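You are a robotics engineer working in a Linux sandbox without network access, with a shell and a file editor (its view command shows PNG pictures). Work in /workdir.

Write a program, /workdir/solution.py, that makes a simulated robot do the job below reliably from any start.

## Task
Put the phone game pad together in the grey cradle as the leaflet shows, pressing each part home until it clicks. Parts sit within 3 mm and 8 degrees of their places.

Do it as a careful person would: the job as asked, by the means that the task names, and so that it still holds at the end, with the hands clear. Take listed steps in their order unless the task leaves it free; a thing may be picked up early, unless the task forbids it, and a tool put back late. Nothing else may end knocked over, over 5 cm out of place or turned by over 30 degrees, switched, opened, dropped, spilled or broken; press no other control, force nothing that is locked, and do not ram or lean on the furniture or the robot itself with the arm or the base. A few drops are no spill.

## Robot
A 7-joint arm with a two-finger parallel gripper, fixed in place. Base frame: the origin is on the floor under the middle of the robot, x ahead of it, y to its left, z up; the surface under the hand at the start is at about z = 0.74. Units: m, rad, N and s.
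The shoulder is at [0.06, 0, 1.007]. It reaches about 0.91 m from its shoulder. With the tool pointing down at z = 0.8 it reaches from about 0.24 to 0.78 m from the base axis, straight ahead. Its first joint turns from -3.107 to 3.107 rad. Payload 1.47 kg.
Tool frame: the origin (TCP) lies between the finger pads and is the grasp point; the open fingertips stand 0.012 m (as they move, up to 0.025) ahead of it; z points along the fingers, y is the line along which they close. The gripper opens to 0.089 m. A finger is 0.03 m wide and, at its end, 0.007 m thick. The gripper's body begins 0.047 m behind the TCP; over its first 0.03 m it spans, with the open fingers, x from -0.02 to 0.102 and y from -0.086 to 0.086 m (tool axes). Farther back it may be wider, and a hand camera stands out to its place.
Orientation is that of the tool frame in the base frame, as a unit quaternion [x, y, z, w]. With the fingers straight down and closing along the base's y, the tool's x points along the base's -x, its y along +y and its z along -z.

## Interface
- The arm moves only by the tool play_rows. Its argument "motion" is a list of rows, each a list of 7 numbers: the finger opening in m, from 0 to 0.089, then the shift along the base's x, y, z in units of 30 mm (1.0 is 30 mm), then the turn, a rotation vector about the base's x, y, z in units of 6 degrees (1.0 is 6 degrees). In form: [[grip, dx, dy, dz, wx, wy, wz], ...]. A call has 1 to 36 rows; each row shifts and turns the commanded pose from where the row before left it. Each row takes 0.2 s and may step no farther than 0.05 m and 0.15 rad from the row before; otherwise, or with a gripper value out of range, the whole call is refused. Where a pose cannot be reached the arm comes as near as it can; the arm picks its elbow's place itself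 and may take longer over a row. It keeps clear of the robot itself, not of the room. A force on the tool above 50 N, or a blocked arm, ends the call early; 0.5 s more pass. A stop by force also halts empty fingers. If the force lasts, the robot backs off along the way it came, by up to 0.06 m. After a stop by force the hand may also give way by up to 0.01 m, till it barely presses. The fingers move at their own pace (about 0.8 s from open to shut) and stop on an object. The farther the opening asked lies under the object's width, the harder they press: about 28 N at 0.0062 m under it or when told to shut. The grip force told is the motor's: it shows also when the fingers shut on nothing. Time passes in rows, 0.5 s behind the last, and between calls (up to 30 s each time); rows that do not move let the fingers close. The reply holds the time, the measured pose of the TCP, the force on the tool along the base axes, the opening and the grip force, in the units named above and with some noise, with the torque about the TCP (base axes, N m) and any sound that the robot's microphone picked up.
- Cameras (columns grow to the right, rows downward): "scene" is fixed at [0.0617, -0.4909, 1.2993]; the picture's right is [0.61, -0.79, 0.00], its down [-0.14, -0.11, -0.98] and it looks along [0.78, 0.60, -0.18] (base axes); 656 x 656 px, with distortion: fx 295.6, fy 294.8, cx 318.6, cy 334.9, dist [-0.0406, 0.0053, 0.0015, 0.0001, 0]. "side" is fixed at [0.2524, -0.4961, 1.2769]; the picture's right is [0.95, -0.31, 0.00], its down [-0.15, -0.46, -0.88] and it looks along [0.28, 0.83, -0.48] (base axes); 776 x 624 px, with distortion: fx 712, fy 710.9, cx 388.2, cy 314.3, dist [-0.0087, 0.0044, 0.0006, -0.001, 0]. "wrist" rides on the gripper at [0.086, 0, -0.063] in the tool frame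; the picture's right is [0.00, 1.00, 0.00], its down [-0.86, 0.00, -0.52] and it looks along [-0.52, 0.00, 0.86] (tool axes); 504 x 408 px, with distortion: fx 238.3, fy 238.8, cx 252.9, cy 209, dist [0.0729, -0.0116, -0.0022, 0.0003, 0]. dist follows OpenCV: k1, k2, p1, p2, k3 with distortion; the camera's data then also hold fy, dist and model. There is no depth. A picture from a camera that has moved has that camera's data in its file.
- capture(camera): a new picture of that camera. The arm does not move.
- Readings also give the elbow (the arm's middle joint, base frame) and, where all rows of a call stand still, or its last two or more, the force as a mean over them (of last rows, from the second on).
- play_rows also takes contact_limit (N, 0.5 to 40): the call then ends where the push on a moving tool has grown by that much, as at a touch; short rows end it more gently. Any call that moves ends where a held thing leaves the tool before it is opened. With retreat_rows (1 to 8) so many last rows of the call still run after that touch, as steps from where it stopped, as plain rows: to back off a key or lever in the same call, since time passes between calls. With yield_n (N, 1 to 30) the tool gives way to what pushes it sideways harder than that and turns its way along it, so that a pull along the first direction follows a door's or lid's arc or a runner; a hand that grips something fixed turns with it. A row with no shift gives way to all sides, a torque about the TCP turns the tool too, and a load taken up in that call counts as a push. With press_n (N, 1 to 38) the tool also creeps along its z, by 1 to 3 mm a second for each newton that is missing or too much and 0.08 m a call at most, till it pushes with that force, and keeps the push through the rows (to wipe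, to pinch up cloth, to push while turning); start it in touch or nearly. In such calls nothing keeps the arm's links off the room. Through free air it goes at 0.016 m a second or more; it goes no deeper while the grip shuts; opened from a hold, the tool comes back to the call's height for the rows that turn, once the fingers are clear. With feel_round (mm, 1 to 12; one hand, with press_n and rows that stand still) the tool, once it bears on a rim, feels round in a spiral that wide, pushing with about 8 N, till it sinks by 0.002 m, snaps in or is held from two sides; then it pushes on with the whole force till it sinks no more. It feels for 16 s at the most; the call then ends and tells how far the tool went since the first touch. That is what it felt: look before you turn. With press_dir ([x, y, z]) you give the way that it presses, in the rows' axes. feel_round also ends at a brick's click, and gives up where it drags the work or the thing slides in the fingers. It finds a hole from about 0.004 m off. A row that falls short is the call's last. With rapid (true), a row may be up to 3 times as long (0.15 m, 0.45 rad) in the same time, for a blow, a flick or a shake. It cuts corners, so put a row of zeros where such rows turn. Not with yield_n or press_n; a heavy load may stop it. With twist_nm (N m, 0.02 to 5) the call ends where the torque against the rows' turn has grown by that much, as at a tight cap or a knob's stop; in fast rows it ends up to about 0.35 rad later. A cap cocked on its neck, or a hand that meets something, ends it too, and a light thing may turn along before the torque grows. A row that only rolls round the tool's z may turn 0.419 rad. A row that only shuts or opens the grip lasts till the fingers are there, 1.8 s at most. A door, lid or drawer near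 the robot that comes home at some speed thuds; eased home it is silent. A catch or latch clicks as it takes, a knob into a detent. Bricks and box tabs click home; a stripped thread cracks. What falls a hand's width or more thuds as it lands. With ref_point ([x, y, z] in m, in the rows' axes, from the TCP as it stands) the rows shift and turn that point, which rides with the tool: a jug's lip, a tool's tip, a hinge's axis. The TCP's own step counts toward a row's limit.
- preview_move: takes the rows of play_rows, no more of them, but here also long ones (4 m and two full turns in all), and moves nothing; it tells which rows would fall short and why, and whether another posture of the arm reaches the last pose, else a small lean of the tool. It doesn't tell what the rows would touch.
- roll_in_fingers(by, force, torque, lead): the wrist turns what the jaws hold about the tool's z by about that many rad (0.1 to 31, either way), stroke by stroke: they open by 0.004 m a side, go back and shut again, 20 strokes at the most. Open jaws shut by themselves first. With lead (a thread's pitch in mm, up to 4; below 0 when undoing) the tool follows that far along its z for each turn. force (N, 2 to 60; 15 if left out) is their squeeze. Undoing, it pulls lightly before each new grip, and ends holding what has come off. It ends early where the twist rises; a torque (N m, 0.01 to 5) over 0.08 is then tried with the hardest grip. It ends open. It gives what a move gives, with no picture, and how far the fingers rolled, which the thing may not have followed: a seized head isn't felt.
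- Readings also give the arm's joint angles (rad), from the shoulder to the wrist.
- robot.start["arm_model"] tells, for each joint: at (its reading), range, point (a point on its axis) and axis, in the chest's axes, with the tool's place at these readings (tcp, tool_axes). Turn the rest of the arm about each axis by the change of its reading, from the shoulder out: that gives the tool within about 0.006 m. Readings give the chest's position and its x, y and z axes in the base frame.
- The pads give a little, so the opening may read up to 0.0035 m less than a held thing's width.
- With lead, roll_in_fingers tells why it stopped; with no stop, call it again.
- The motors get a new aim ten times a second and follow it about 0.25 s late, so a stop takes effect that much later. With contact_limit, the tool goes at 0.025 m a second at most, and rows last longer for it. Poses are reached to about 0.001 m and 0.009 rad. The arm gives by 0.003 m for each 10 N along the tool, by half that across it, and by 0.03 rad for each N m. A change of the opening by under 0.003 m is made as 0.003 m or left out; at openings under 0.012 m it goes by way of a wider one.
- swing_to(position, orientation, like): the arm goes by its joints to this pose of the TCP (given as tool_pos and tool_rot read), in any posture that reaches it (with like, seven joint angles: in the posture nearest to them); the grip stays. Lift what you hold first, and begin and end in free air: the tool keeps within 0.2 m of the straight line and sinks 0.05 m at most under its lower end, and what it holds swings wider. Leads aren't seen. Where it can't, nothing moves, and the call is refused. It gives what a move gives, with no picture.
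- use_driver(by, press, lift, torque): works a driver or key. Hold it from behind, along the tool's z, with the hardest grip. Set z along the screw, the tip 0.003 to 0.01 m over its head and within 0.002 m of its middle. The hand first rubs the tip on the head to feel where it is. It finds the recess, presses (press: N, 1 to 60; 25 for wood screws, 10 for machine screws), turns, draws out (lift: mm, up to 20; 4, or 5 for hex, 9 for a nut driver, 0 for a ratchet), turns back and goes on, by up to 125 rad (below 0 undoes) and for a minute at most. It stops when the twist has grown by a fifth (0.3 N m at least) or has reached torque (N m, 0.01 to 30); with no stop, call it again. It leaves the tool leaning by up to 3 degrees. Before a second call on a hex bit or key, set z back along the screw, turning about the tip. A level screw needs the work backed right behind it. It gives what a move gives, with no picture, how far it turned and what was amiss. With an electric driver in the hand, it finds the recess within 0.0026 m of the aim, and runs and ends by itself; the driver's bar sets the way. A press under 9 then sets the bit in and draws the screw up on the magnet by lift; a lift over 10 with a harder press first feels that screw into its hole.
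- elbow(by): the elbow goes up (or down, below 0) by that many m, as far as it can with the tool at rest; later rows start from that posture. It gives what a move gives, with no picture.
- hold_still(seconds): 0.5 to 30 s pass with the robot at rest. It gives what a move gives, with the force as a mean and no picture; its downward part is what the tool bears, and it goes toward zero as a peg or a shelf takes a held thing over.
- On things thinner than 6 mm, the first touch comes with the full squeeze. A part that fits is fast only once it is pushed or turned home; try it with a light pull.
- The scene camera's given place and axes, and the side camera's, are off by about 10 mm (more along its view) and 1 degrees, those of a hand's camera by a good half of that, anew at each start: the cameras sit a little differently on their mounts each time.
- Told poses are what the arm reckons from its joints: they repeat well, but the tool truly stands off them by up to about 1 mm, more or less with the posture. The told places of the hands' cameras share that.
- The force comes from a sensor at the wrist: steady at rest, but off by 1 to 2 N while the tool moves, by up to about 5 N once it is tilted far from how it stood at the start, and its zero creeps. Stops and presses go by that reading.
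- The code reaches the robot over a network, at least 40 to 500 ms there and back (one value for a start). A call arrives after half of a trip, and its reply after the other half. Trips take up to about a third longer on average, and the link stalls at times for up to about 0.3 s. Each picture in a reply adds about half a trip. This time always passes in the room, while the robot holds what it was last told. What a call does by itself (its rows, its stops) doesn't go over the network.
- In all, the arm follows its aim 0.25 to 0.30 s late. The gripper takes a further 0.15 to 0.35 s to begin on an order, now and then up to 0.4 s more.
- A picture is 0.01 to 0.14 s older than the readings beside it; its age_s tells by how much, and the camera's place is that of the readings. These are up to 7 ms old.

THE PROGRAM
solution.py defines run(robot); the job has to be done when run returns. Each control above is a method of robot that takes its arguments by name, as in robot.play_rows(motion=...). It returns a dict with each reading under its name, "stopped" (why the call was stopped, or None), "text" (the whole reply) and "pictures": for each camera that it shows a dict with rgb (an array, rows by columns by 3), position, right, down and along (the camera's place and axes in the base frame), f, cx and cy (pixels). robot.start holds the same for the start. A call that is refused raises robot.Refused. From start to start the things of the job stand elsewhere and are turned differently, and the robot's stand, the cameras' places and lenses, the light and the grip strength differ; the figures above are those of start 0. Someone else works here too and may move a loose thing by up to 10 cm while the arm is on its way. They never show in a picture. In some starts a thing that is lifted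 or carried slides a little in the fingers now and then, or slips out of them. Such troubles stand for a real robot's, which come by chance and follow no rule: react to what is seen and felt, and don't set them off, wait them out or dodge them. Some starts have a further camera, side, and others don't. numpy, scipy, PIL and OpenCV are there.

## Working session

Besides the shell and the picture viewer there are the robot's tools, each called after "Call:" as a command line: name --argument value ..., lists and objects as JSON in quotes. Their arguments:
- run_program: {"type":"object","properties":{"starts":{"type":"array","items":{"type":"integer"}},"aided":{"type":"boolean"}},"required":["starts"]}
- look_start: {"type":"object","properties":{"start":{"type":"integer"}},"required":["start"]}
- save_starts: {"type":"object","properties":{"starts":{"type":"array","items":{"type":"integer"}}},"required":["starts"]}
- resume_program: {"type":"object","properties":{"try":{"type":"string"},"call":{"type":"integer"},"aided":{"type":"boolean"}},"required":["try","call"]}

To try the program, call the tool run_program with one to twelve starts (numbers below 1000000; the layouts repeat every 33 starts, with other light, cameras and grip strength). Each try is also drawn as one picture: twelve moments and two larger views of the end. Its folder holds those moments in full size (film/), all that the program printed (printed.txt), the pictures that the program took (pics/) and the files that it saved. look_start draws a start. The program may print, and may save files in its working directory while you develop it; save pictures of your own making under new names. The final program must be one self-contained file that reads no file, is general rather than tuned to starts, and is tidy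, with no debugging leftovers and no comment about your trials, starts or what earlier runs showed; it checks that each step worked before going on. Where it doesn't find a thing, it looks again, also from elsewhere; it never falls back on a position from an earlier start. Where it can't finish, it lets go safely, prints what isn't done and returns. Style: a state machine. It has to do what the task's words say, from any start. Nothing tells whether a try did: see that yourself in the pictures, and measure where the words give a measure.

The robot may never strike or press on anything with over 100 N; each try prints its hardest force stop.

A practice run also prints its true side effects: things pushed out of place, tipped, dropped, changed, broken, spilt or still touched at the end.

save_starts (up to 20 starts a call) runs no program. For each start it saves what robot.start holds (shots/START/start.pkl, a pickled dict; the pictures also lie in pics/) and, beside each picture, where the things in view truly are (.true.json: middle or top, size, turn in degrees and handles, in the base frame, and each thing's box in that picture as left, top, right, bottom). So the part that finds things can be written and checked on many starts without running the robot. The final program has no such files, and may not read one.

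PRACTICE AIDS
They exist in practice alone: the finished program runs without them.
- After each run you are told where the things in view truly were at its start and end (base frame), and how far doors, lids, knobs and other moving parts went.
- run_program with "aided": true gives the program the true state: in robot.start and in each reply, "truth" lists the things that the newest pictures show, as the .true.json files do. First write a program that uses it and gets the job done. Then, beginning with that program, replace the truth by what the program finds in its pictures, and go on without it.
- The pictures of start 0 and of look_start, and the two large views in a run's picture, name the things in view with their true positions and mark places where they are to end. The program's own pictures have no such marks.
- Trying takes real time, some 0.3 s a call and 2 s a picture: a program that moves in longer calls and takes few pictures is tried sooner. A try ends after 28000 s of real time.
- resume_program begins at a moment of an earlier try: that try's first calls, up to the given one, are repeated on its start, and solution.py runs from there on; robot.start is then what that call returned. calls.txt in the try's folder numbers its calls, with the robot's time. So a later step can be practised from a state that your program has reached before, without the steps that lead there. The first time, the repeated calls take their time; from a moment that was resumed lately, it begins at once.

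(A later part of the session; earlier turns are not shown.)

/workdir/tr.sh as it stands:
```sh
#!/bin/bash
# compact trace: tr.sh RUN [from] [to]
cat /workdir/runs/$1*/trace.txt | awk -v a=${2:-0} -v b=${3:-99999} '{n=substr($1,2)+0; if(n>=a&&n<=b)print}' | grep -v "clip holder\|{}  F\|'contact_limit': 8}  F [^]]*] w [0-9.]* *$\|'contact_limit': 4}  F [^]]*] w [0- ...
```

```bash
cd /workdir; cp bak/final_0125.py solution.py; cp -r src bak/src_0258; W=400 ./tr.sh 031_start524451 | tail -40; ls runs/031_start524451 | head -30; cat runs/031_start524451/printed.txt | tail -30
```

```text
[347] CARRY 6 stick module | !! Setback('stopped in row 12: the held thing left the tool; the commanded pose is now the measured one')
[348] RECOVER 6 stick module
[348] SURVEY 6 stick module | find cover 0.69 [125.6 157. 4. ] y-0.1 t0.0 | find phone clip 0.72 [157.5 -159.5 14.4] y-136.7 t90.0 | find steering key 0.82 [-269.4 -222.4 -0. ] y109.9 t0.0 | find stick module 0.09 [391.5 213.8 -0. ] y143.3 t0.0 | find thumb cap 0.7 [-146.8 -91.9 -0. ] y89.9 t0.0 | find thumb cap 0.66 [-32.2 70.6 0. ] y89.9 t0.0 | find red button 0.63 [61.3 -68.8 0. ] y96.6 t0.0 | 
[372] LOCATE 6 stick module | refine [390.2 206.1 4. ] y90.2 t0.0 0.04 | !! Setback('it is not where it was expected')
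[378] RECOVER 6 stick module
[378] SURVEY 6 stick module | find cover 0.77 [125.7 157.1 4. ] y3.3 t0.0 | find phone clip 0.82 [154.9 -161.7 14.4] y-140.1 t90.0 | find steering key 0.81 [-269.4 -222.4 0. ] y103.3 t0.0 | find stick module 0.09 [102.8 -105.5 11.4] y-83.4 t90.0 | find thumb cap 0.71 [-146.8 -92.6 -0. ] y76.6 t0.0 | find thumb cap 0.61 [-32.9 70.5 0. ] y76.6 t0.0 | find red button 0.5 [61.3 -69.3 0. ] y76.6 t0.0 |
[402] LOCATE 6 stick module | refine [91.1 -111. 11.4] y131.7 t90.0 0.49 | refine [92.8 -99. 11.4] y42.0 t90.0 0.31 | !! Setback('it is not where it was expected')
[411] RECOVER 6 stick module
[411] SURVEY 6 stick module | find cover 0.79 [125.6 157. 4. ] y-0.1 t0.0 | find phone clip 0.81 [157.5 -159.2 14.4] y-136.7 t90.0 | find steering key 0.84 [-269.4 -222.8 0. ] y109.9 t0.0 | find stick module 0.11 [391.2 209.2 0. ] y96.6 t0.0 | find thumb cap 0.75 [-146.7 -92.5 -0. ] y96.6 t0.0 | find thumb cap 0.69 [-32.2 70.4 0. ] y83.3 t0.0 | find red button 0.68 [61.8 -69. 0. ] y83.3 t0.0 | fin
[435] LOCATE 6 stick module | refine [385.8 206.9 0. ] y130.5 t0.0 0.01 | !! Setback('it is not where it was expected')
[441] RECOVER 6 stick module
[441] SURVEY 6 stick module | find cover 0.72 [125.7 157.1 4. ] y3.3 t0.0 | find phone clip 0.82 [156.6 -159.2 14.4] y-136.7 t90.0 | find steering key 0.82 [-269.4 -222.4 0. ] y109.9 t0.0 | find stick module 0.09 [97.2 -102.5 11.4] y16.6 t90.0 | find thumb cap 0.68 [-147.3 -91.8 -0. ] y103.3 t0.0 | find thumb cap 0.6 [-32.6 70.6 0. ] y83.3 t0.0 | find red button 0.67 [61.3 -68.8 0. ] y96.6 t0.0 | 
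[470] LOCATE 6 stick module | refine [92.2 -110.3 11.4] y132.0 t90.0 0.37 | refine [103.4 -95. 11.4] y110.2 t90.0 0.34 | !! Setback('it is not where it was expected')
[482] RECOVER 6 stick module
[482] SURVEY 6 stick module | find cover 0.78 [125.7 159. 4. ] y3.3 t0.0 | find phone clip 0.81 [154.9 -161.7 14.4] y-140.1 t90.0 | find steering key 0.81 [-269.4 -223. 0. ] y103.3 t0.0 | find stick module 0.05 [106. -97.6 11.4] y116.6 t90.0 | find thumb cap 0.72 [-147.3 -92. -0. ] y76.6 t0.0 | find thumb cap 0.59 [-32.9 70.5 0. ] y103.3 t0.0 | find red button 0.52 [61.3 -69.3 0. ] y103.3 t0.0 | f
[506] LOCATE 6 stick module | refine [102.7 -89.7 11.4] y40.6 t90.0 0.42 | refine [102.4 -97.6 4. ] y137.2 t0.0 0.18 | !! Setback('it is not where it was expected')
[516] RECOVER 6 stick module
[516] SURVEY 6 stick module | find cover 0.8 [125.6 157.1 4. ] y3.3 t0.0 | find phone clip 0.83 [155.9 -161.2 14.4] y-140.1 t90.0 | find steering key 0.75 [-269.3 -222.9 -0. ] y109.9 t0.0 | find stick module 0.14 [154.7 -148. 11.4] y23.3 t90.0 | find thumb cap 0.73 [-146.7 -92.9 -0. ] y83.3 t0.0 | find thumb cap 0.67 [-32.2 70.4 0. ] y83.3 t0.0 | find red button 0.68 [61.5 -69. 0. ] y89.9 t0.0 | f
[543] LOCATE 6 stick module | refine [153.4 -154.3 4. ] y131.5 t0.0 0.22 | !! Setback('it is not where it was expected')
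[548] RECOVER 6 stick module
[548] SURVEY 6 stick module | find cover 0.61 [125.6 157. 4. ] y-0.1 t0.0 | find phone clip 0.72 [157.5 -159.2 14.4] y-136.7 t90.0 | find steering key 0.81 [-268.7 -222.9 -0. ] y109.9 t0.0 | find stick module 0.15 [154.8 -149.6 11.4] y23.3 t90.0 | find thumb cap 0.78 [-147.2 -92.6 -0. ] y76.6 t0.0 | find thumb cap 0.7 [-32.7 70.5 0. ] y76.6 t0.0 | find red button 0.69 [61.8 -69. 0. ] y83.3 t0.0 | 
[574] LOCATE 6 stick module | refine [147.1 -153.7 11.4] y40.2 t90.0 0.24 | !! Setback('it is not where it was expected')
[580] RECOVER 6 stick module
[580] SURVEY 6 stick module | find cover 0.72 [124.3 157. 4. ] y-0.1 t0.0 | find phone clip 0.84 [157.5 -159. 14.4] y-136.7 t90.0 | find steering key 0.85 [-269.3 -222.9 -0. ] y103.3 t0.0 | find stick module 0.29 [-216.6 34.1 11.4] y-23.4 t90.0 | find thumb cap 0.73 [-146.8 -93.1 -0. ] y83.3 t0.0 | find thumb cap 0.65 [-33.1 69.8 0. ] y76.6 t0.0 | find red button 0.7 [61.3 -69.5 0. ] y89.9 t0.0 | 
[608] LOCATE 6 stick module | refine [-227.3 34.8 7.4] y69.3 t90.0 0.39 | refine [-220.9 26.2 7.4] y-133.1 t90.0 0.55 | !! Setback('it is not where it was expected')
[621] RECOVER 6 stick module
[621] SURVEY 6 stick module | find cover 0.79 [125.6 157.1 4. ] y3.3 t0.0 | find phone clip 0.81 [157.5 -159.2 14.4] y-136.7 t90.0 | find steering key 0.83 [-268.7 -222.9 -0. ] y109.9 t0.0 | find stick module 0.22 [-219.3 34.6 11.4] y-3.4 t90.0 | find thumb cap 0.74 [-146.7 -93. 0. ] y76.6 t0.0 | find thumb cap 0.67 [-32.2 70.4 0. ] y83.3 t0.0 | find red button 0.65 [61.5 -69. 0. ] y83.3 t0.0 | fi
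[647] LOCATE 6 stick module | refine [-227.6 29.5 7.4] y116.0 t90.0 0.33 | refine [-221.9 26.2 7.4] y166.1 t90.0 0.58 | !! Setback('it is not where it was expected')
[660] RECOVER 6 stick module
[660] SURVEY 6 stick module | find cover 0.61 [125.6 157. 4. ] y-0.1 t0.0 | find phone clip 0.72 [157.5 -159.2 14.4] y-136.7 t90.0 | find steering key 0.83 [-268.7 -222.9 -0. ] y109.9 t0.0 | find stick module 0.17 [154.6 -149. 11.4] y23.3 t90.0 | find thumb cap 0.78 [-147.2 -92.6 -0. ] y76.6 t0.0 | find thumb cap 0.68 [-32.8 70.5 0. ] y89.9 t0.0 | find red button 0.68 [61.3 -68.5 -0. ] y83.3 t0.0 
[692] LOCATE 6 stick module | refine [162.2 -146.4 11.4] y-63.2 t90.0 0.23 | !! Setback('it is not where it was expected')
[697] RECOVER 6 stick module
[697] SURVEY 6 stick module | find cover 0.72 [125.6 157. 4. ] y-0.1 t0.0 | find phone clip 0.82 [157.5 -159.2 14.4] y-136.7 t90.0 | find steering key 0.83 [-269.3 -222.9 -0. ] y109.9 t0.0 | find stick module 0.23 [151.1 -150.5 11.4] y49.9 t90.0 | find thumb cap 0.72 [-146.8 -93.1 -0. ] y83.3 t0.0 | find thumb cap 0.66 [-33.1 69.9 0. ] y103.3 t0.0 | find red button 0.67 [61.5 -69. 0. ] y96.6 t0.0 
[723] LOCATE 6 stick module | refine [147.6 -154.4 11.4] y-2.3 t90.0 0.33 | !! Setback('it is not where it was expected')
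[727] RECOVER 6 stick module
[727] SURVEY 6 stick module | find cover 0.72 [125.6 157. 4. ] y-0.1 t0.0 | find phone clip 0.82 [154.4 -160.9 14.4] y-140.1 t90.0 | find steering key 0.84 [-269.4 -223. -0. ] y109.9 t0.0 | find stick module 0.2 [-222. 35.3 7.4] y3.3 t90.0 | find thumb cap 0.69 [-147.2 -92. -0. ] y76.6 t0.0 | find thumb cap 0.65 [-32.8 70.5 0. ] y89.9 t0.0 | find red button 0.61 [61.8 -68.8 0. ] y103.3 t0.0 | find
[751] LOCATE 6 stick module | refine [-227.3 34.7 7.4] y29.3 t90.0 0.38 | refine [-222.9 25.5 7.4] y-141.8 t90.0 0.54 | !! Setback('it is not where it was expected')
[762] RECOVER 6 stick module
[762] FINISH 6 stick module

calls.txt
film
film.png
log.pkl
pics
printed.txt
solution.py
trace.txt
carry (motor): stopped in row 4: the held thing left the tool; the commanded pose is now the measured one
carry (motor): stopped in row 10: the held thing left the tool; the commanded pose is now the measured one
carry (stick module): stopped in row 12: the held thing left the tool; the commanded pose is now the measured one
locate (stick module): it is not where it was expected
locate (stick module): it is not where it was expected
locate (stick module): it is not where it was expected
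locate (stick module): it is not where it was expected
locate (stick module): it is not where it was expected
locate (stick module): it is not where it was expected
locate (stick module): it is not where it was expected
locate (stick module): it is not where it was expected
locate (stick module): it is not where it was expected
locate (stick module): it is not where it was expected
locate (stick module): it is not where it was expected
locate (stick module): it is not where it was expected
Not done: stick module, cover, red button, steering key, orange button, teal button, white button, purple button, thumb cap, thumb cap, phone clip
calls 763 t 1850 cpu 789 MB 534
```

```bash
cd /workdir; cat src/f_bench.py; cat src/d_search.py
```

```text
# ---------------------------------------------------------------- room to move

CLUTTER = 0.026  # no loose thing on the bench is taller than this


def lattice(xs, ys, zs):
    return combinations(xs, ys, zs) * MM


def hand_outline(opening):
    """Points on the outside of the hand in the tool frame: on the fingertips, and farther back."""
    tip, half = fingertip(opening) / MM, opening / 2 / MM
    faces = [side * (half + depth) for side in (-1, 1) for depth in (0.3, 3.5, 7)]
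    ribs = [side * (half + depth) for side in (-1, 1) for depth in (10, 13.5)]
    tips = np.vstack([lattice(np.linspace(-15, 15, 13), faces, [tip]),
                      lattice((-15, 15), faces, tip - np.arange(3, 38, 3)),
                      lattice(np.linspace(-11, 11, 9), ribs, [tip - 9]),
                      lattice((-11, 11), ribs, tip - np.arange(12, 38, 4))])
    body = np.vstack([lattice((-12, 0, 12), np.linspace(-half - 14, half + 14, 9), [tip - 40]),
                      lattice((-8, 8), (-half - 25, half + 25), [tip - 55]),
                      lattice((-8, 8), (-half - 38, half + 38), (tip - 70, tip - 90)),
                      lattice((-18, 0, 18), np.linspace(-48, 48, 7), [-47]),
                      lattice((-32, 32), (-45, -15, 15, 45), (-80, -115, -150)),
                      lattice((-42, 0, 42), (-42, 0, 42), (-170, -210, -250)),
                      lattice((-60,), (-14, 14), (-80, -120)),
                      lattice((80, 95, 112), (-12, 12), (-55, -75, -92)),
                      lattice((50, 65), (0,), (-90,))])
    return tips, body


def under_fingers(tool, opening):
    """Bumps that end at the lowest edges of the two fingertips."""
    edge = np.clip(-tool[2, 0], -0.1, 0.1) * 0.15
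    places = apply(tool, [(edge, side * (opening / 2 + 6 * MM), fingertip(opening)) for side in (-1, 1)])
    return [Thing(BUMP, shift(*place) @ turn(z=yaw_of(tool))) for place in places]


class Relief:
    """The heights of everything on the bench, on a grid of 1 mm in the pad frame; `floor` is the least."""

    CORNER = np.array([-0.5, -0.45])
    SHAPE = (950, 1100)

    def __init__(self, pad, things, floor=0.0):
        self.to_pad, self.floor = inverse(pad), floor
        self.hub = apply(pad, (0, -0.05, 0))[:2]
        x, y = (start + MM * np.arange(count) for start, count in zip(self.CORNER, self.SHAPE[::-1]))
        self.tops, heights = np.zeros((2, *self.SHAPE), np.float32)
        for solid, T in solids(things):
            self.stamp(self.tops, solid, self.to_pad @ T)
        heights[np.ix_(y > -0.06, x > 0.405)] = CLUTTER
        heights[:, x < -0.455] = heights[y > 0.44] = heights[np.ix_(y > 0.24, x > 0.43)] = 1.0
        np.maximum(heights, self.tops, out=heights)
        self.near = cv2.dilate(heights, np.ones((3, 3), np.uint8))
        self.wide = cv2.dilate(heights, np.ones((19, 19), np.uint8))

    def stamp(self, heights, solid, T):
        cells = self.cells(apply(T, solid.hull))
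        low, high = cells.min(0), cells.max(0) + 1
        ground = grid(*[self.CORNER[k] + MM * np.arange(low[k], high[k]) for k in (0, 1)])
        own = np.zeros(ground.shape[:2], np.float32)
        for block in solid.blocks:
            points, normals = apply(T, block.vertices), block.normals @ T[:3, :3].T
            outline = cv2.convexHull(self.cells(points) - low)
            inside = cv2.fillConvexPoly(np.zeros(own.shape, np.uint8), outline, 1) > 0
            if not block.cut:
                up = normals[:, 2] > 0.3
                tops = (block.offsets[up] + (T[:3, 3] - ground[inside]) @ normals[up].T) / normals[up, 2]
                own[inside] = np.maximum(own[inside], np.minimum(tops.min(1), points[:, 2].max()))
            elif tilt_of(T) < 3 * DEG:
                own[inside] = points[:, 2].min()
        patch = heights[low[1]:high[1], low[0]:high[0]]
        np.maximum(patch, own, out=patch)

    def cells(self, points):
        cells = np.round((points[..., :2] - self.CORNER) / MM).astype(np.int32)
        return np.clip(cells, 0, np.array(self.SHAPE[::-1], np.int32) - 1)

    def drop(self, points):
        """Where the points would land on the things or the bench; small hollows are bridged."""
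        placed = apply(self.to_pad, points)
        cells = self.cells(placed)
        bridged = cv2.morphologyEx(self.tops, cv2.MORPH_CLOSE, np.ones((13, 13), np.uint8))
        placed[..., 2] = bridged[cells[..., 1], cells[..., 0]]
        return apply(inverse(self.to_pad), placed)

    def gap(self, poses, points, wide=False):
        """For each pose: how high the lowest of the points that ride on it is over what is below."""
        poses = self.to_pad @ np.asarray(poses)
        placed = points @ poses[:, :3, :3].transpose(0, 2, 1) + poses[:, None, :3, 3]
        cells = self.cells(placed)
        heights = (self.wide if wide else self.near)[cells[..., 1], cells[..., 0]]
        return (placed[..., 2] - np.maximum(heights, self.floor)).min(1, initial=np.inf)

    def sight_gap(self, point, sights, radius):
        """For each line of sight to a thing of that radius: how high it passes over the others."""
        rays = apply(self.to_pad, point - sights[:, None] * np.arange(radius + 3 * MM, 0.13, 2 * MM)[:, None])
        cells = self.cells(rays)
        return (rays[..., 2] - self.near[cells[..., 1], cells[..., 0]]).min(1)

    def hand_gap(self, tools, opening):
        tips, body = hand_outline(opening)
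        return np.minimum(self.gap(tools, tips), self.gap(tools, body, wide=True) - 3 * MM)


class Pilot:
    """Takes the hand from place to place over the relief."""

    def __init__(self, arm):
        self.arm = arm
        self.kinematics = arm.kinematics

    def travel(self, target, relief, load):
        """Goes to a pose, no higher than needed; `load` are points of a held part in the tool frame."""
        arm = self.arm
        goal = self.kinematics.postures([target])[0][0]
        for _ in range(4):
            arm.raise_elbow()
            way = self.route(target, goal, relief, load)
            if all(self.follow(leg) for leg in np.array_split(way, 1 + len(way) // 14)):
                if arm.landings == 1 or not arm.is_at(target):
                    arm.go(target, rest=1)
                if arm.is_at(target):
                    return
        raise Setback("the arm fell short")

    def follow(self, leg):
        self.arm.go(*leg, rest=1)
        self.arm.raise_elbow()
        return self.arm.is_at(leg[-1], slack=8)

    def route(self, target, goal, relief, load):
        """Poses on a way that turns as the joints would, lifted clear of the relief.

        Where something tall is in the way, the hand turns nearer to the middle of the bench.
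        """
        arm, fine = self.arm, 4
        start, ends = arm.aim, np.array([arm.joints, goal])
        probe = self.kinematics.forward(np.linspace(*ends, 30))[0]
        pace = max(np.linalg.norm(rotation_between(*pair)) for pair in zip(probe, probe[1:])) * 29
        count = fine * (int(max(distance(start, target) / 0.04, pace / 0.13)) + 1) + 1
        turns = self.kinematics.forward(np.linspace(*ends, count))[0]
        turns[0], turns[-1] = start, target
        turns[:, :3, 3] = np.linspace(start[:3, 3], target[:3, 3], count)
        radii = np.linalg.norm(turns[:, :2, 3], axis=1, keepdims=True)
        turns[1:-1, :2, 3] *= np.maximum(1, min(0.36, radii[0, 0], radii[-1, 0]) / radii[1:-1])
        for steps in np.array([0, 2, 4, 6]) * fine:
            way = np.pad(turns, ((steps, steps), (0, 0), (0, 0)), mode="edge")
            inward = 0.03 / fine * np.r_[np.arange(steps), np.full(count, steps), np.arange(steps)[::-1]]
            homeward = relief.hub - way[:, :2, 3]
            way[:, :2, 3] += unit(homeward) * np.minimum(inward, np.linalg.norm(homeward, axis=1))[:, None]
            gaps = [relief.hand_gap(way, opening) for opening in np.linspace(arm.opening, arm.grip, 3)]
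            lift = np.maximum(0, 0.011 - np.min(gaps + [relief.gap(way, load, wide=True)], 0))
            if lift.max() < 0.1:
                break
        needed = np.where(lift > 0, way[:, 2, 3] + np.minimum(lift, 0.1), 0)
        way[:, 2, 3] = np.maximum(way[:, 2, 3], maximum_filter1d(needed, 3 * fine + 1))
        return way[::fine]

    def viewpoint(self, point, reach, slant, relief, radius=0.1, unlike=(), facing=None, aside=22.5 * DEG):
        """A reachable tool pose that shows a thing of that radius from about that far and that slant.

        The line of sight differs from those in `unlike`; `facing` is a yaw to prefer, and `aside`
        an angle between the line of sight and the fingers.
        """
        tools, sights, costs = [], [], []
        for yaw, lean, off_axis, stretch in itertools.product(
                np.arange(0, 360, 15) * DEG, np.arange(-30, 61, 15) * DEG, (15 * DEG, 30 * DEG), (1, 1.25, 1.6)):
            tool = hand_down(yaw, lean)
            sight = tool[:3, :3] @ (-np.sin(off_axis), 0, np.cos(off_axis))
            tool[:3, 3] = point - sight * reach * stretch - tool[:3, :3] @ CAMERA_IN_TOOL[:3, 3]
            likeness = sum(max(0, 45 * DEG - np.arccos(np.clip(sight @ other, -1, 1))) for other in unlike)
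            turned = np.linalg.norm(rotation_between(self.arm.aim, tool)) if facing is None \
                else 4 * abs(wrap(yaw - facing))
            tools.append(tool)
            sights.append(sight)
            costs.append(abs(np.arccos(-sight[2]) - slant) + 2 * likeness + 0.15 * turned
                         + 0.3 * abs(lean) + stretch + abs(off_axis - aside))
        blocked = np.clip(1 - relief.sight_gap(point, np.array(sights), radius) / (6 * MM), 0, 3)
        tools = np.array(tools)[np.argsort(costs + 0.6 * blocked)]
        tools = tools[relief.hand_gap(tools, WIDEST) > 0.015]
        for first in range(0, len(tools), 40):
            strains = self.kinematics.postures(tools[first:first + 40])[1]
            if strains.min() < np.inf:
                return tools[first + np.argmin(strains + 0.015 * np.arange(len(strains)))]
        raise Setback("the camera cannot get there")


# ---------------------------------------------------------------- finding parts by their paints

# The looks of each paint relative to the cradle's grey: warmth, greenness and log brightness,
# and their spreads along the hue, across the hue and in brightness
PAINTS = {
    "mat": [(-0.42, 0.0, -0.4, 0.1, 0.03, 0.3)],
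    "wood": [(0.48, 0.08, 0.35, 0.085, 0.03, 0.33), (0.72, 0.12, -0.2, 0.14, 0.035, 0.35)],
    "black": [(0.02, 0.0, -0.9, 0.11, 0.04, 0.45), (0.25, 0.04, -1.3, 0.15, 0.05, 0.45),
              (0.0, 0.0, -0.15, 0.08, 0.03, 0.25)],
    "white": [(0.09, 0.01, 0.6, 0.09, 0.025, 0.3)],
    "blue": [(-1.1, -0.06, -0.3, 0.22, 0.05, 0.35)],
    "green": [(-0.23, 0.48, -0.2, 0.18, 0.1, 0.4)],
    "teal": [(-0.8, 0.5, -0.5, 0.3, 0.13, 0.6)],
    "purple": [(-0.2, -0.55, -0.4, 0.2, 0.12, 0.7)],
    "red": [(1.35, -0.5, -0.5, 0.38, 0.12, 0.6), (0.65, -0.2, 0.3, 0.2, 0.07, 0.3)],
    "orange": [(1.55, 0.08, -0.3, 0.35, 0.09, 0.6), (0.85, 0.0, 0.5, 0.2, 0.05, 0.25)],
    "yellow": [(1.3, 0.42, 0.2, 0.3, 0.07, 0.4), (0.6, 0.18, 0.75, 0.15, 0.04, 0.3)],
}
# Surfaces that look like any of several paints; pale ones may also take on the tint of the bench
BLENDS = {"pale": ("white",), "grey": ("black", "white"), "any": tuple(PAINTS)}

Thing = namedtuple("Thing", "kind pose")
Match = namedtuple("Match", "pose amount share")


def middle(thing):
    return apply(thing.pose, thing.kind.solid.centre)


def solids(things):
    return [(thing.kind.solid, thing.pose) for thing in things]


def cradle_grey(views, pad):
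    plate = apply(pad, grid(np.linspace(-0.07, 0.07, 15), np.linspace(-0.025, 0.025, 6), 0.012))
    return np.nanmedian([sample(view.rgb, view.project(plate), (np.nan,) * 3) for view in views], (0, 1, 2))


def tones_of(rgb, grey):
    red, green, blue = np.log(rgb / grey + 0.12).astype(np.float32).transpose(2, 0, 1)
    return np.array([red - blue, green - (red + blue) / 2, (red + green + blue) / 3])


def log_likelihood(offsets, spreads):
    squares = sum((offset / spread) ** 2 for offset, spread in zip(offsets, spreads))
    return -4.5 * np.log1p(squares / 6) - float(np.log(np.prod(spreads)))


def paint_likelihood(tones, look):
    cos, sin = unit(np.array(look[:2] if np.hypot(*look[:2]) > 0.2 else [1, 0.17])).tolist()
    warmth, greenness, light = (tone - value for tone, value in zip(tones, look))
    return log_likelihood((cos * warmth + sin * greenness, cos * greenness - sin * warmth, light), look[3:])


class Evidence:
    """Where a view speaks for (1) or against (-1) each paint, beyond what known things explain."""

    def __init__(self, view, grey, known=()):
        self.view = view
        tones = tones_of(cv2.GaussianBlur(view.rgb, None, 0.6), grey)
        odds = {paint: np.max([paint_likelihood(tones, look) for look in looks], 0)
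                for paint, looks in PAINTS.items()}
        around = tones_of(cv2.medianBlur(view.rgb.astype(np.uint8), 61), grey)
        gloss = log_likelihood(tones - around, (0.06, 0.025, 0.15)) - 99 * (np.abs(around[0] - 0.33) > 0.15)
        bench = np.max([odds.pop("mat"), odds.pop("wood"), gloss], 0).astype(np.float32)
        likeliest = np.max(list(odds.values()), 0)
        self.bench = np.tanh((bench - likeliest) / 3)
        self.images = {paint: np.tanh(np.minimum(odds[paint] - bench, 1.2 * (odds[paint] - likeliest) + 5) / 3)
                       for paint in odds}
        self.images["pale"] = np.maximum(self.images["white"], -0.5 * (1 - self.bench))
        self.images["grey"] = np.maximum(self.images["white"], self.images["black"])
        self.images["any"] = np.zeros_like(bench)
        self.open = np.ones_like(bench)
        for solid, T in view.covers + solids(known):
            self.explain(solid, T)

    def explain(self, solid, T):
        """Takes the pixels of a known thing out: they count only for paints that it has not."""
        mask = np.zeros(self.bench.shape, np.uint8)
        for block in solid.blocks:
            if not block.cut:
                outline = cv2.convexHull(self.view.project(apply(T, block.vertices)).round().astype(np.int32))
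                cv2.fillConvexPoly(mask, outline, 1)
                cv2.polylines(mask, [outline], True, 1, 3)
        mask = mask > 0
        own = {"black"}.union(*[BLENDS.get(block.paint, [block.paint]) for block in solid.blocks])
        self.open[mask] = 0
        for paint, image in self.images.items():
            image[mask] = 0 if own & set(BLENDS.get(paint, [paint])) else np.maximum(image[mask], 0)

    def weigh(self, solid, T, offsets, fineness):
        """The area of a solid's image, and for each offset the evidence in it less that round it."""
        eye = apply(inverse(T), self.view.eye)
        sight = solid.centre - eye
        spans = solid.hull - solid.centre
        spans -= np.outer(spans @ unit(sight), unit(sight))
        across = np.linalg.svd(spans, full_matrices=False)[2][:2]
        low = (spans @ across.T).min(0) * 1.1 - 3 * MM
        size = (spans @ across.T).max(0) * 1.1 + 3 * MM - low
        cell = np.sqrt(np.prod(size)) / fineness
        fan = grid(*[start + np.arange(cell / 2, length, cell) for start, length in zip(low, size)])
        rays = unit(sight + fan[..., :2].reshape(-1, 2) @ across)
        depth, block = solid.cast(eye, rays)
        inside = block >= 0
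        points = apply(T, eye + rays * np.where(inside, depth, np.linalg.norm(sight))[:, None])
        pixels = self.view.project(points)
        flow = (self.view.project(points + MM * np.eye(3)[:, None]) - pixels) / MM
        pixels = pixels + np.tensordot(offsets, flow, 1)
        total = -np.maximum(0, sample(self.images[solid.paints[0]], pixels[:, ~inside])).sum(1)
        for paint in set(solid.paints[block[inside]]):
            image = self.images[paint]
            if len(set(solid.paints[:-1])) > 1:
                image = cv2.addWeighted(image, 0.5, cv2.dilate(image, None), 0.5, 0)
            total += sample(image, pixels[:, solid.paints[block] == paint]).sum(1)
        return inside.sum() * cell ** 2, total * cell ** 2


def best_match(solid, poses, evidences, offsets=np.zeros((1, 3)), fineness=18):
    """The pose and offset with the most evidence; `share` is its part of what there could be."""
    best = None
    for T in poses:
        areas, amounts = zip(*[evidence.weigh(solid, T, offsets, fineness) for evidence in evidences])
        amount = np.mean(amounts, 0)
        if best is None or amount.max() > best.amount:
            best = Match(shift(*offsets[amount.argmax()]) @ T, amount.max(), amount.max() / np.mean(areas))
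    return best


def square(span, count, heights=(0,)):
    steps = np.linspace(-span, span, count)
    return np.vstack([grid(steps, steps, z).reshape(-1, 3) for z in heights])


def yaw_step(kind):
    return (10 if kind.solid.radius > 0.02 else 20) * DEG


def search(kind, rest, place, evidences, span):
    """The best way for a part to lie in one resting pose within a span of a place."""
    solid, floor, step = kind.solid, kind.floors.mean(), yaw_step(kind)
    count = 2 * int(span / max(1.5 * MM, solid.radius / 20)) + 3
    found = best_match(solid, [kind.resting(rest, place + floor * UP, yaw) for yaw in kind.yaws(rest, step)],
                       evidences, square(span, count)).pose
    return best_match(solid, [about_middle(solid, found, turn(z=k * step / 3)) for k in range(-2, 3)],
                      evidences, square(4 * span / count, 9, kind.floors - floor), fineness=26)


SEARCH_PITCH = 2 * MM


def spots(kind, evidences, terrain, count):
    """The points of the terrain where the kind's paints stand out most, and how exact they are."""
    solid, cell = kind.solid, SEARCH_PITCH
    narrow, long = np.sort(np.abs(apply(kind.rests[0], solid.high - solid.low)[:2]))
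    ground = terrain + (kind.floors.mean() + 8 * MM) * UP
    pixels = [evidence.view.project(ground) for evidence in evidences]
    weights = [(0.25 / np.linalg.norm(ground - evidence.view.eye, axis=2)) ** 4 for evidence in evidences]
    seen = np.maximum(0.7, sum(w * sample(e.open, p) for e, p, w in zip(evidences, pixels, weights)))
    flanks = [np.round(long / cell * np.array([np.cos(a), np.sin(a)])).astype(int) for a in np.arange(12) * 15 * DEG]
    heat = 0
    for paint in set(solid.paints[:-1]):
        total = sum(w * sample(e.images[paint].clip(0), p) for e, p, w in zip(evidences, pixels, weights))
        level = cv2.GaussianBlur(total / seen, None, (narrow + long) / cell / 7)
        line = np.max([np.minimum(np.roll(level, way, (0, 1)), np.roll(level, -way, (0, 1))) for way in flanks], 0)
        heat += np.maximum(0, level - line) ** 0.7
    places = []
    for _ in range(count):
        row, column = np.unravel_index(heat.argmax(), heat.shape)
        places.append(terrain[row, column])
        cv2.circle(heat, (int(column), int(row)), int(long * 0.7 / cell), -1, -1)
    return places, 0.3 * long - 0.1 * narrow + 2 * MM


def clearest(evidences, point, count):
    """The views that show a point best."""
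    def badness(evidence):
        view = evidence.view
        hidden = not view.shows(view.project(point), 20) or view.hides(point[None])[0]
        return np.linalg.norm(point - view.eye) + hidden
    ranked = sorted(evidences, key=badness)[:count]
    return ranked[:1] + [evidence for evidence in ranked[1:] if badness(evidence) < 1]


def find(kind, evidences, terrain, doubts=()):
    """The likeliest pose of a part on a grid of points; at `doubts` it was sought in vain."""
    places, span = spots(kind, evidences, terrain, (3 if kind.solid.radius > 0.025 else 6) + len(doubts))
    rated = []
    for rest, prior in zip(kind.rests, (1, 0.4, 0.3, 0.3)):
        for place in places:
            match = search(kind, rest, place, clearest(evidences, place, 3), span)
            centre = apply(match.pose, kind.solid.centre)
            trust = 0.4 ** sum(np.linalg.norm((centre - doubt)[:2]) < kind.solid.radius + 5 * MM for doubt in doubts)
            trust *= np.linalg.norm(terrain[..., :2] - centre[:2], axis=2).min() < SEARCH_PITCH
            rated.append((prior * trust * match.amount * abs(match.share), trust, match))
        _, trust, best = max(rated, key=lambda entry: entry[0])
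        if trust * best.share > 0.3:
            break
    return best


LEAFLET_STAND = shift(y=0.232) @ turn(x=61 * DEG)


def find_leaflet(evidences, pad):
    """The leaflet leans behind the mat, where the bench does not show."""
    xs = np.arange(-0.36, 0.36, 2 * MM)
    stand = pad @ LEAFLET_STAND
    strip = apply(stand, grid(xs, np.arange(0.01, 0.05, 2 * MM)))
    pixels = [evidence.view.project(strip) for evidence in evidences]
    covered = sum(sample(-evidence.bench, p) for evidence, p in zip(evidences, pixels))
    seen = sum(evidence.view.shows(p) for evidence, p in zip(evidences, pixels))
    x = xs[np.convolve((covered / np.maximum(seen, 1)).mean(0), np.ones(215), "same").argmax()]
    return Thing(LEAFLET, stand @ shift(x))


CARD = 4 * MM  # a part may lie with one edge on a card this thick


def likely_poses(kind, rest, place, evidences, covers):
    """A few ways for a part to lie near a place in one resting pose, by its paints and its edges."""
    solid, floor, step = kind.solid, kind.floors.mean(), yaw_step(kind)
    offsets = square(4 * MM + solid.radius / 5, 11, kind.floors - floor)
    matches = [best_match(solid, [kind.resting(rest, place + floor * UP, yaw)], evidences, offsets)
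               for yaw in kind.yaws(rest, step)]
    across = spread(min(9 * MM, 2 * MM + solid.radius / 4), 0.9 * MM)
    yaws = spread(0.6 * step * (len(matches) > 1), 0.9 * MM / solid.radius)
    found = []
    for match in sorted(matches, key=lambda match: -match.amount)[:1 + round(0.3 / solid.radius)]:
        heights = kind.floors + place[2] - apply(match.pose, solid.hull)[:, 2].min()
        steps = combinations(across, across, heights, 0, 0, yaws)
        for T, share in scan(solid, match.pose, [evidence.view for evidence in evidences], steps, covers, 2):
            found.append(Fit(T, 1.5 * share + best_match(solid, [T], evidences, fineness=30).share))
    return [entry.pose for entry in sorted(found, key=lambda entry: -entry.support)[:3]]


def merit(solid, found, evidences):
    """How well a fit explains the edges and the paints of close views."""
    return found.support + best_match(solid, [found.pose], evidences, fineness=60).share


def edges_borne_out(solid, T, views, covers):
    """How many more of a solid's edge marks the views have than lack."""
    matches = [view.match(solid, T, 1.5, covers) for view in views]
    return sum(2 * m.weights @ (np.abs(view.misfit(m, T)) < 0.8) - m.expected for view, m in zip(views, matches))


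def refine(kind, place, evidences, covers):
    """The pose of a part that lies near a place, from close views, and its merit."""
    solid, views = kind.solid, [evidence.view for evidence in evidences]

    def rated(T, tilt, handicap):
        found = fit(solid, T, views, [2 * MM] * 3 + [tilt, tilt, 0.05 if kind.turns or tilt_of(T) > 1 else LOCKED],
                    covers=covers)
        return Fit(found.pose, merit(solid, found, evidences) - handicap)

    flat = []
    for rest, handicap in zip(kind.rests, (0, 0.08, 0.12, 0.12)):
        found = [rated(T, LOCKED, handicap) for T in likely_poses(kind, rest, place, evidences, covers)]
        flat.append(max(found, key=lambda f: f.support))
    best = max(flat, key=lambda f: f.support)
    slope = CARD / np.linalg.norm(solid.hull[:, :2], axis=1).max() / 2
    starts = [(flat[0].pose, 0.1)] + [(best.pose, 0.2)] * (best is not flat[0])
    for (start, handicap), way in itertools.product(starts, np.arange(6) * 60 * DEG):
        found = rated(about_middle(solid, start, turn(*1.3 * slope * np.array([np.cos(way), np.sin(way)]))),
                      slope, handicap)
        if found.support > best.support and np.linalg.norm(rotation_between(start, found.pose)[:2]) > 0.75 * slope:
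            best = found
    twins = [best.pose] + [best.pose @ kind.flip] * (kind is MOTOR)  # only its label tells top from bottom
    T = max(twins, key=lambda twin: edges_borne_out(solid, twin, views, covers))
    return Fit(settle(kind, T, views, place[2], covers), best.support)


def level_sigma(kind, T, spread):
    """The freedom of a part that can only slide and turn on what it lies on."""
    return [spread, spread, LOCKED, LOCKED, LOCKED, 0.03 if kind.turns or tilt_of(T) > 1 else LOCKED]


def settle(kind, T, views, bench, covers):
    """Fits a part anew at the height of the floor that it seems to lie on."""
    heights = apply(T, kind.solid.hull)[:, 2] - bench
    drop = min(kind.floors - heights.min(), key=abs)
    if abs(drop) > 1.5 * MM:
        return T
    return fit(kind.solid, shift(z=drop) @ T, views, level_sigma(kind, T, MM), reaches=(2, 1.5), covers=covers).pose


def examine(kind, guess, views, covers):
    """The pose of a part that lies on the assembly near a guess, by its edges alone."""
    solid = kind.solid
    far, near = spread(7 * MM, 0.9 * MM), spread(MM, MM)
    tilts = spread(min(0.25, 5 * MM / solid.radius), 1.3 * MM / solid.radius)
    nudges = combinations(near, near, near, tilts, tilts, tilts if kind.turns else 0)
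    sigma = [2 * MM] * 3 + [0.05, 0.05, 0.05 if kind.turns else LOCKED]
    found = []
    for T, _ in scan(solid, guess, views, combinations(far, far, far, 0, 0, 0), covers, 3):
        found.append(fit(solid, scan(solid, T, views, nudges, covers)[0].pose, views, sigma, covers=covers))
    return max(found + [fit(solid, guess, views, sigma, covers=covers)], key=lambda entry: entry.support)


def find_carried(kind, expected, view, askew):
    """The pose of a part in the jaws, which may have turned as they shut and slid down since."""
    solid, closing = kind.solid, view.tool[:3, 1]
    if askew:
        near, yaws = spread(4 * MM, MM), np.linspace(0.1, -1.1, 45) * askew
        expected = scan(solid, expected, [view], combinations(near, near, 0, 0, 0, yaws))[0].pose
    still = fit(solid, expected, [view], level_sigma(kind, expected, 0.5 * MM))
    swing = 0.25 * (solid.radius > 0.035)
    sideways = 8 * MM * (kind is CLIP and view.tool[2, 2] > -0.95)  # it may have slid before it was turned up
    axes = np.c_[np.cross(closing, UP), closing, UP]
    steps = combinations(spread(sideways, MM), 0, np.arange(-11, 4, 0.5) * MM, 0, spread(swing, MM / solid.radius), 0)
    guess = scan(solid, expected, [view], (steps.reshape(-1, 3) @ axes.T).reshape(-1, 6))[0].pose
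    slid = fit(solid, guess, [view], [0.1 * MM + sideways / 8, 0.3 * MM, 2 * MM, LOCKED, LOCKED + swing / 10, 0.01],
               pose(apply(guess, solid.centre), axes))
    shoved = np.linalg.norm(apply(still.pose, solid.centre) - apply(expected, solid.centre)) > 1.3 * MM
    return slid if slid.support > still.support * (0.9 if shoved else 1.35) else still


def track_holder(guess, view, covers):
    """The clip holder near where it was; its card slides on the mat."""
    for span in (0.024, 4 * MM):
        steps = combinations(spread(span, MM), spread(span, MM), 0, 0, 0, spread(0.2, 0.04))
        guess = scan(HOLDER.solid, guess, [view], steps, covers)[0].pose
    return fit(HOLDER.solid, guess, [view], level_sigma(HOLDER, guess, MM), covers=covers)


def find_holder(cell, evidences):
    """The clip holder, if it shows on either side of the cell, whose card it shares."""
    guesses = [cell.pose @ turn(z=way) @ shift(x * MM, -0.0685, -0.008) for way in (0, np.pi) for x in (5, 9, 13)]
    found = max((fit(HOLDER.solid, T, [evidence.view for evidence in clearest(evidences, T[:3, 3], 2)],
                     level_sigma(HOLDER, T, 3 * MM), reaches=(4, 3, 2)) for T in guesses),
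                key=lambda found: found.support)
    return [Thing(HOLDER, found.pose)] if found.support > 0.6 else []
```

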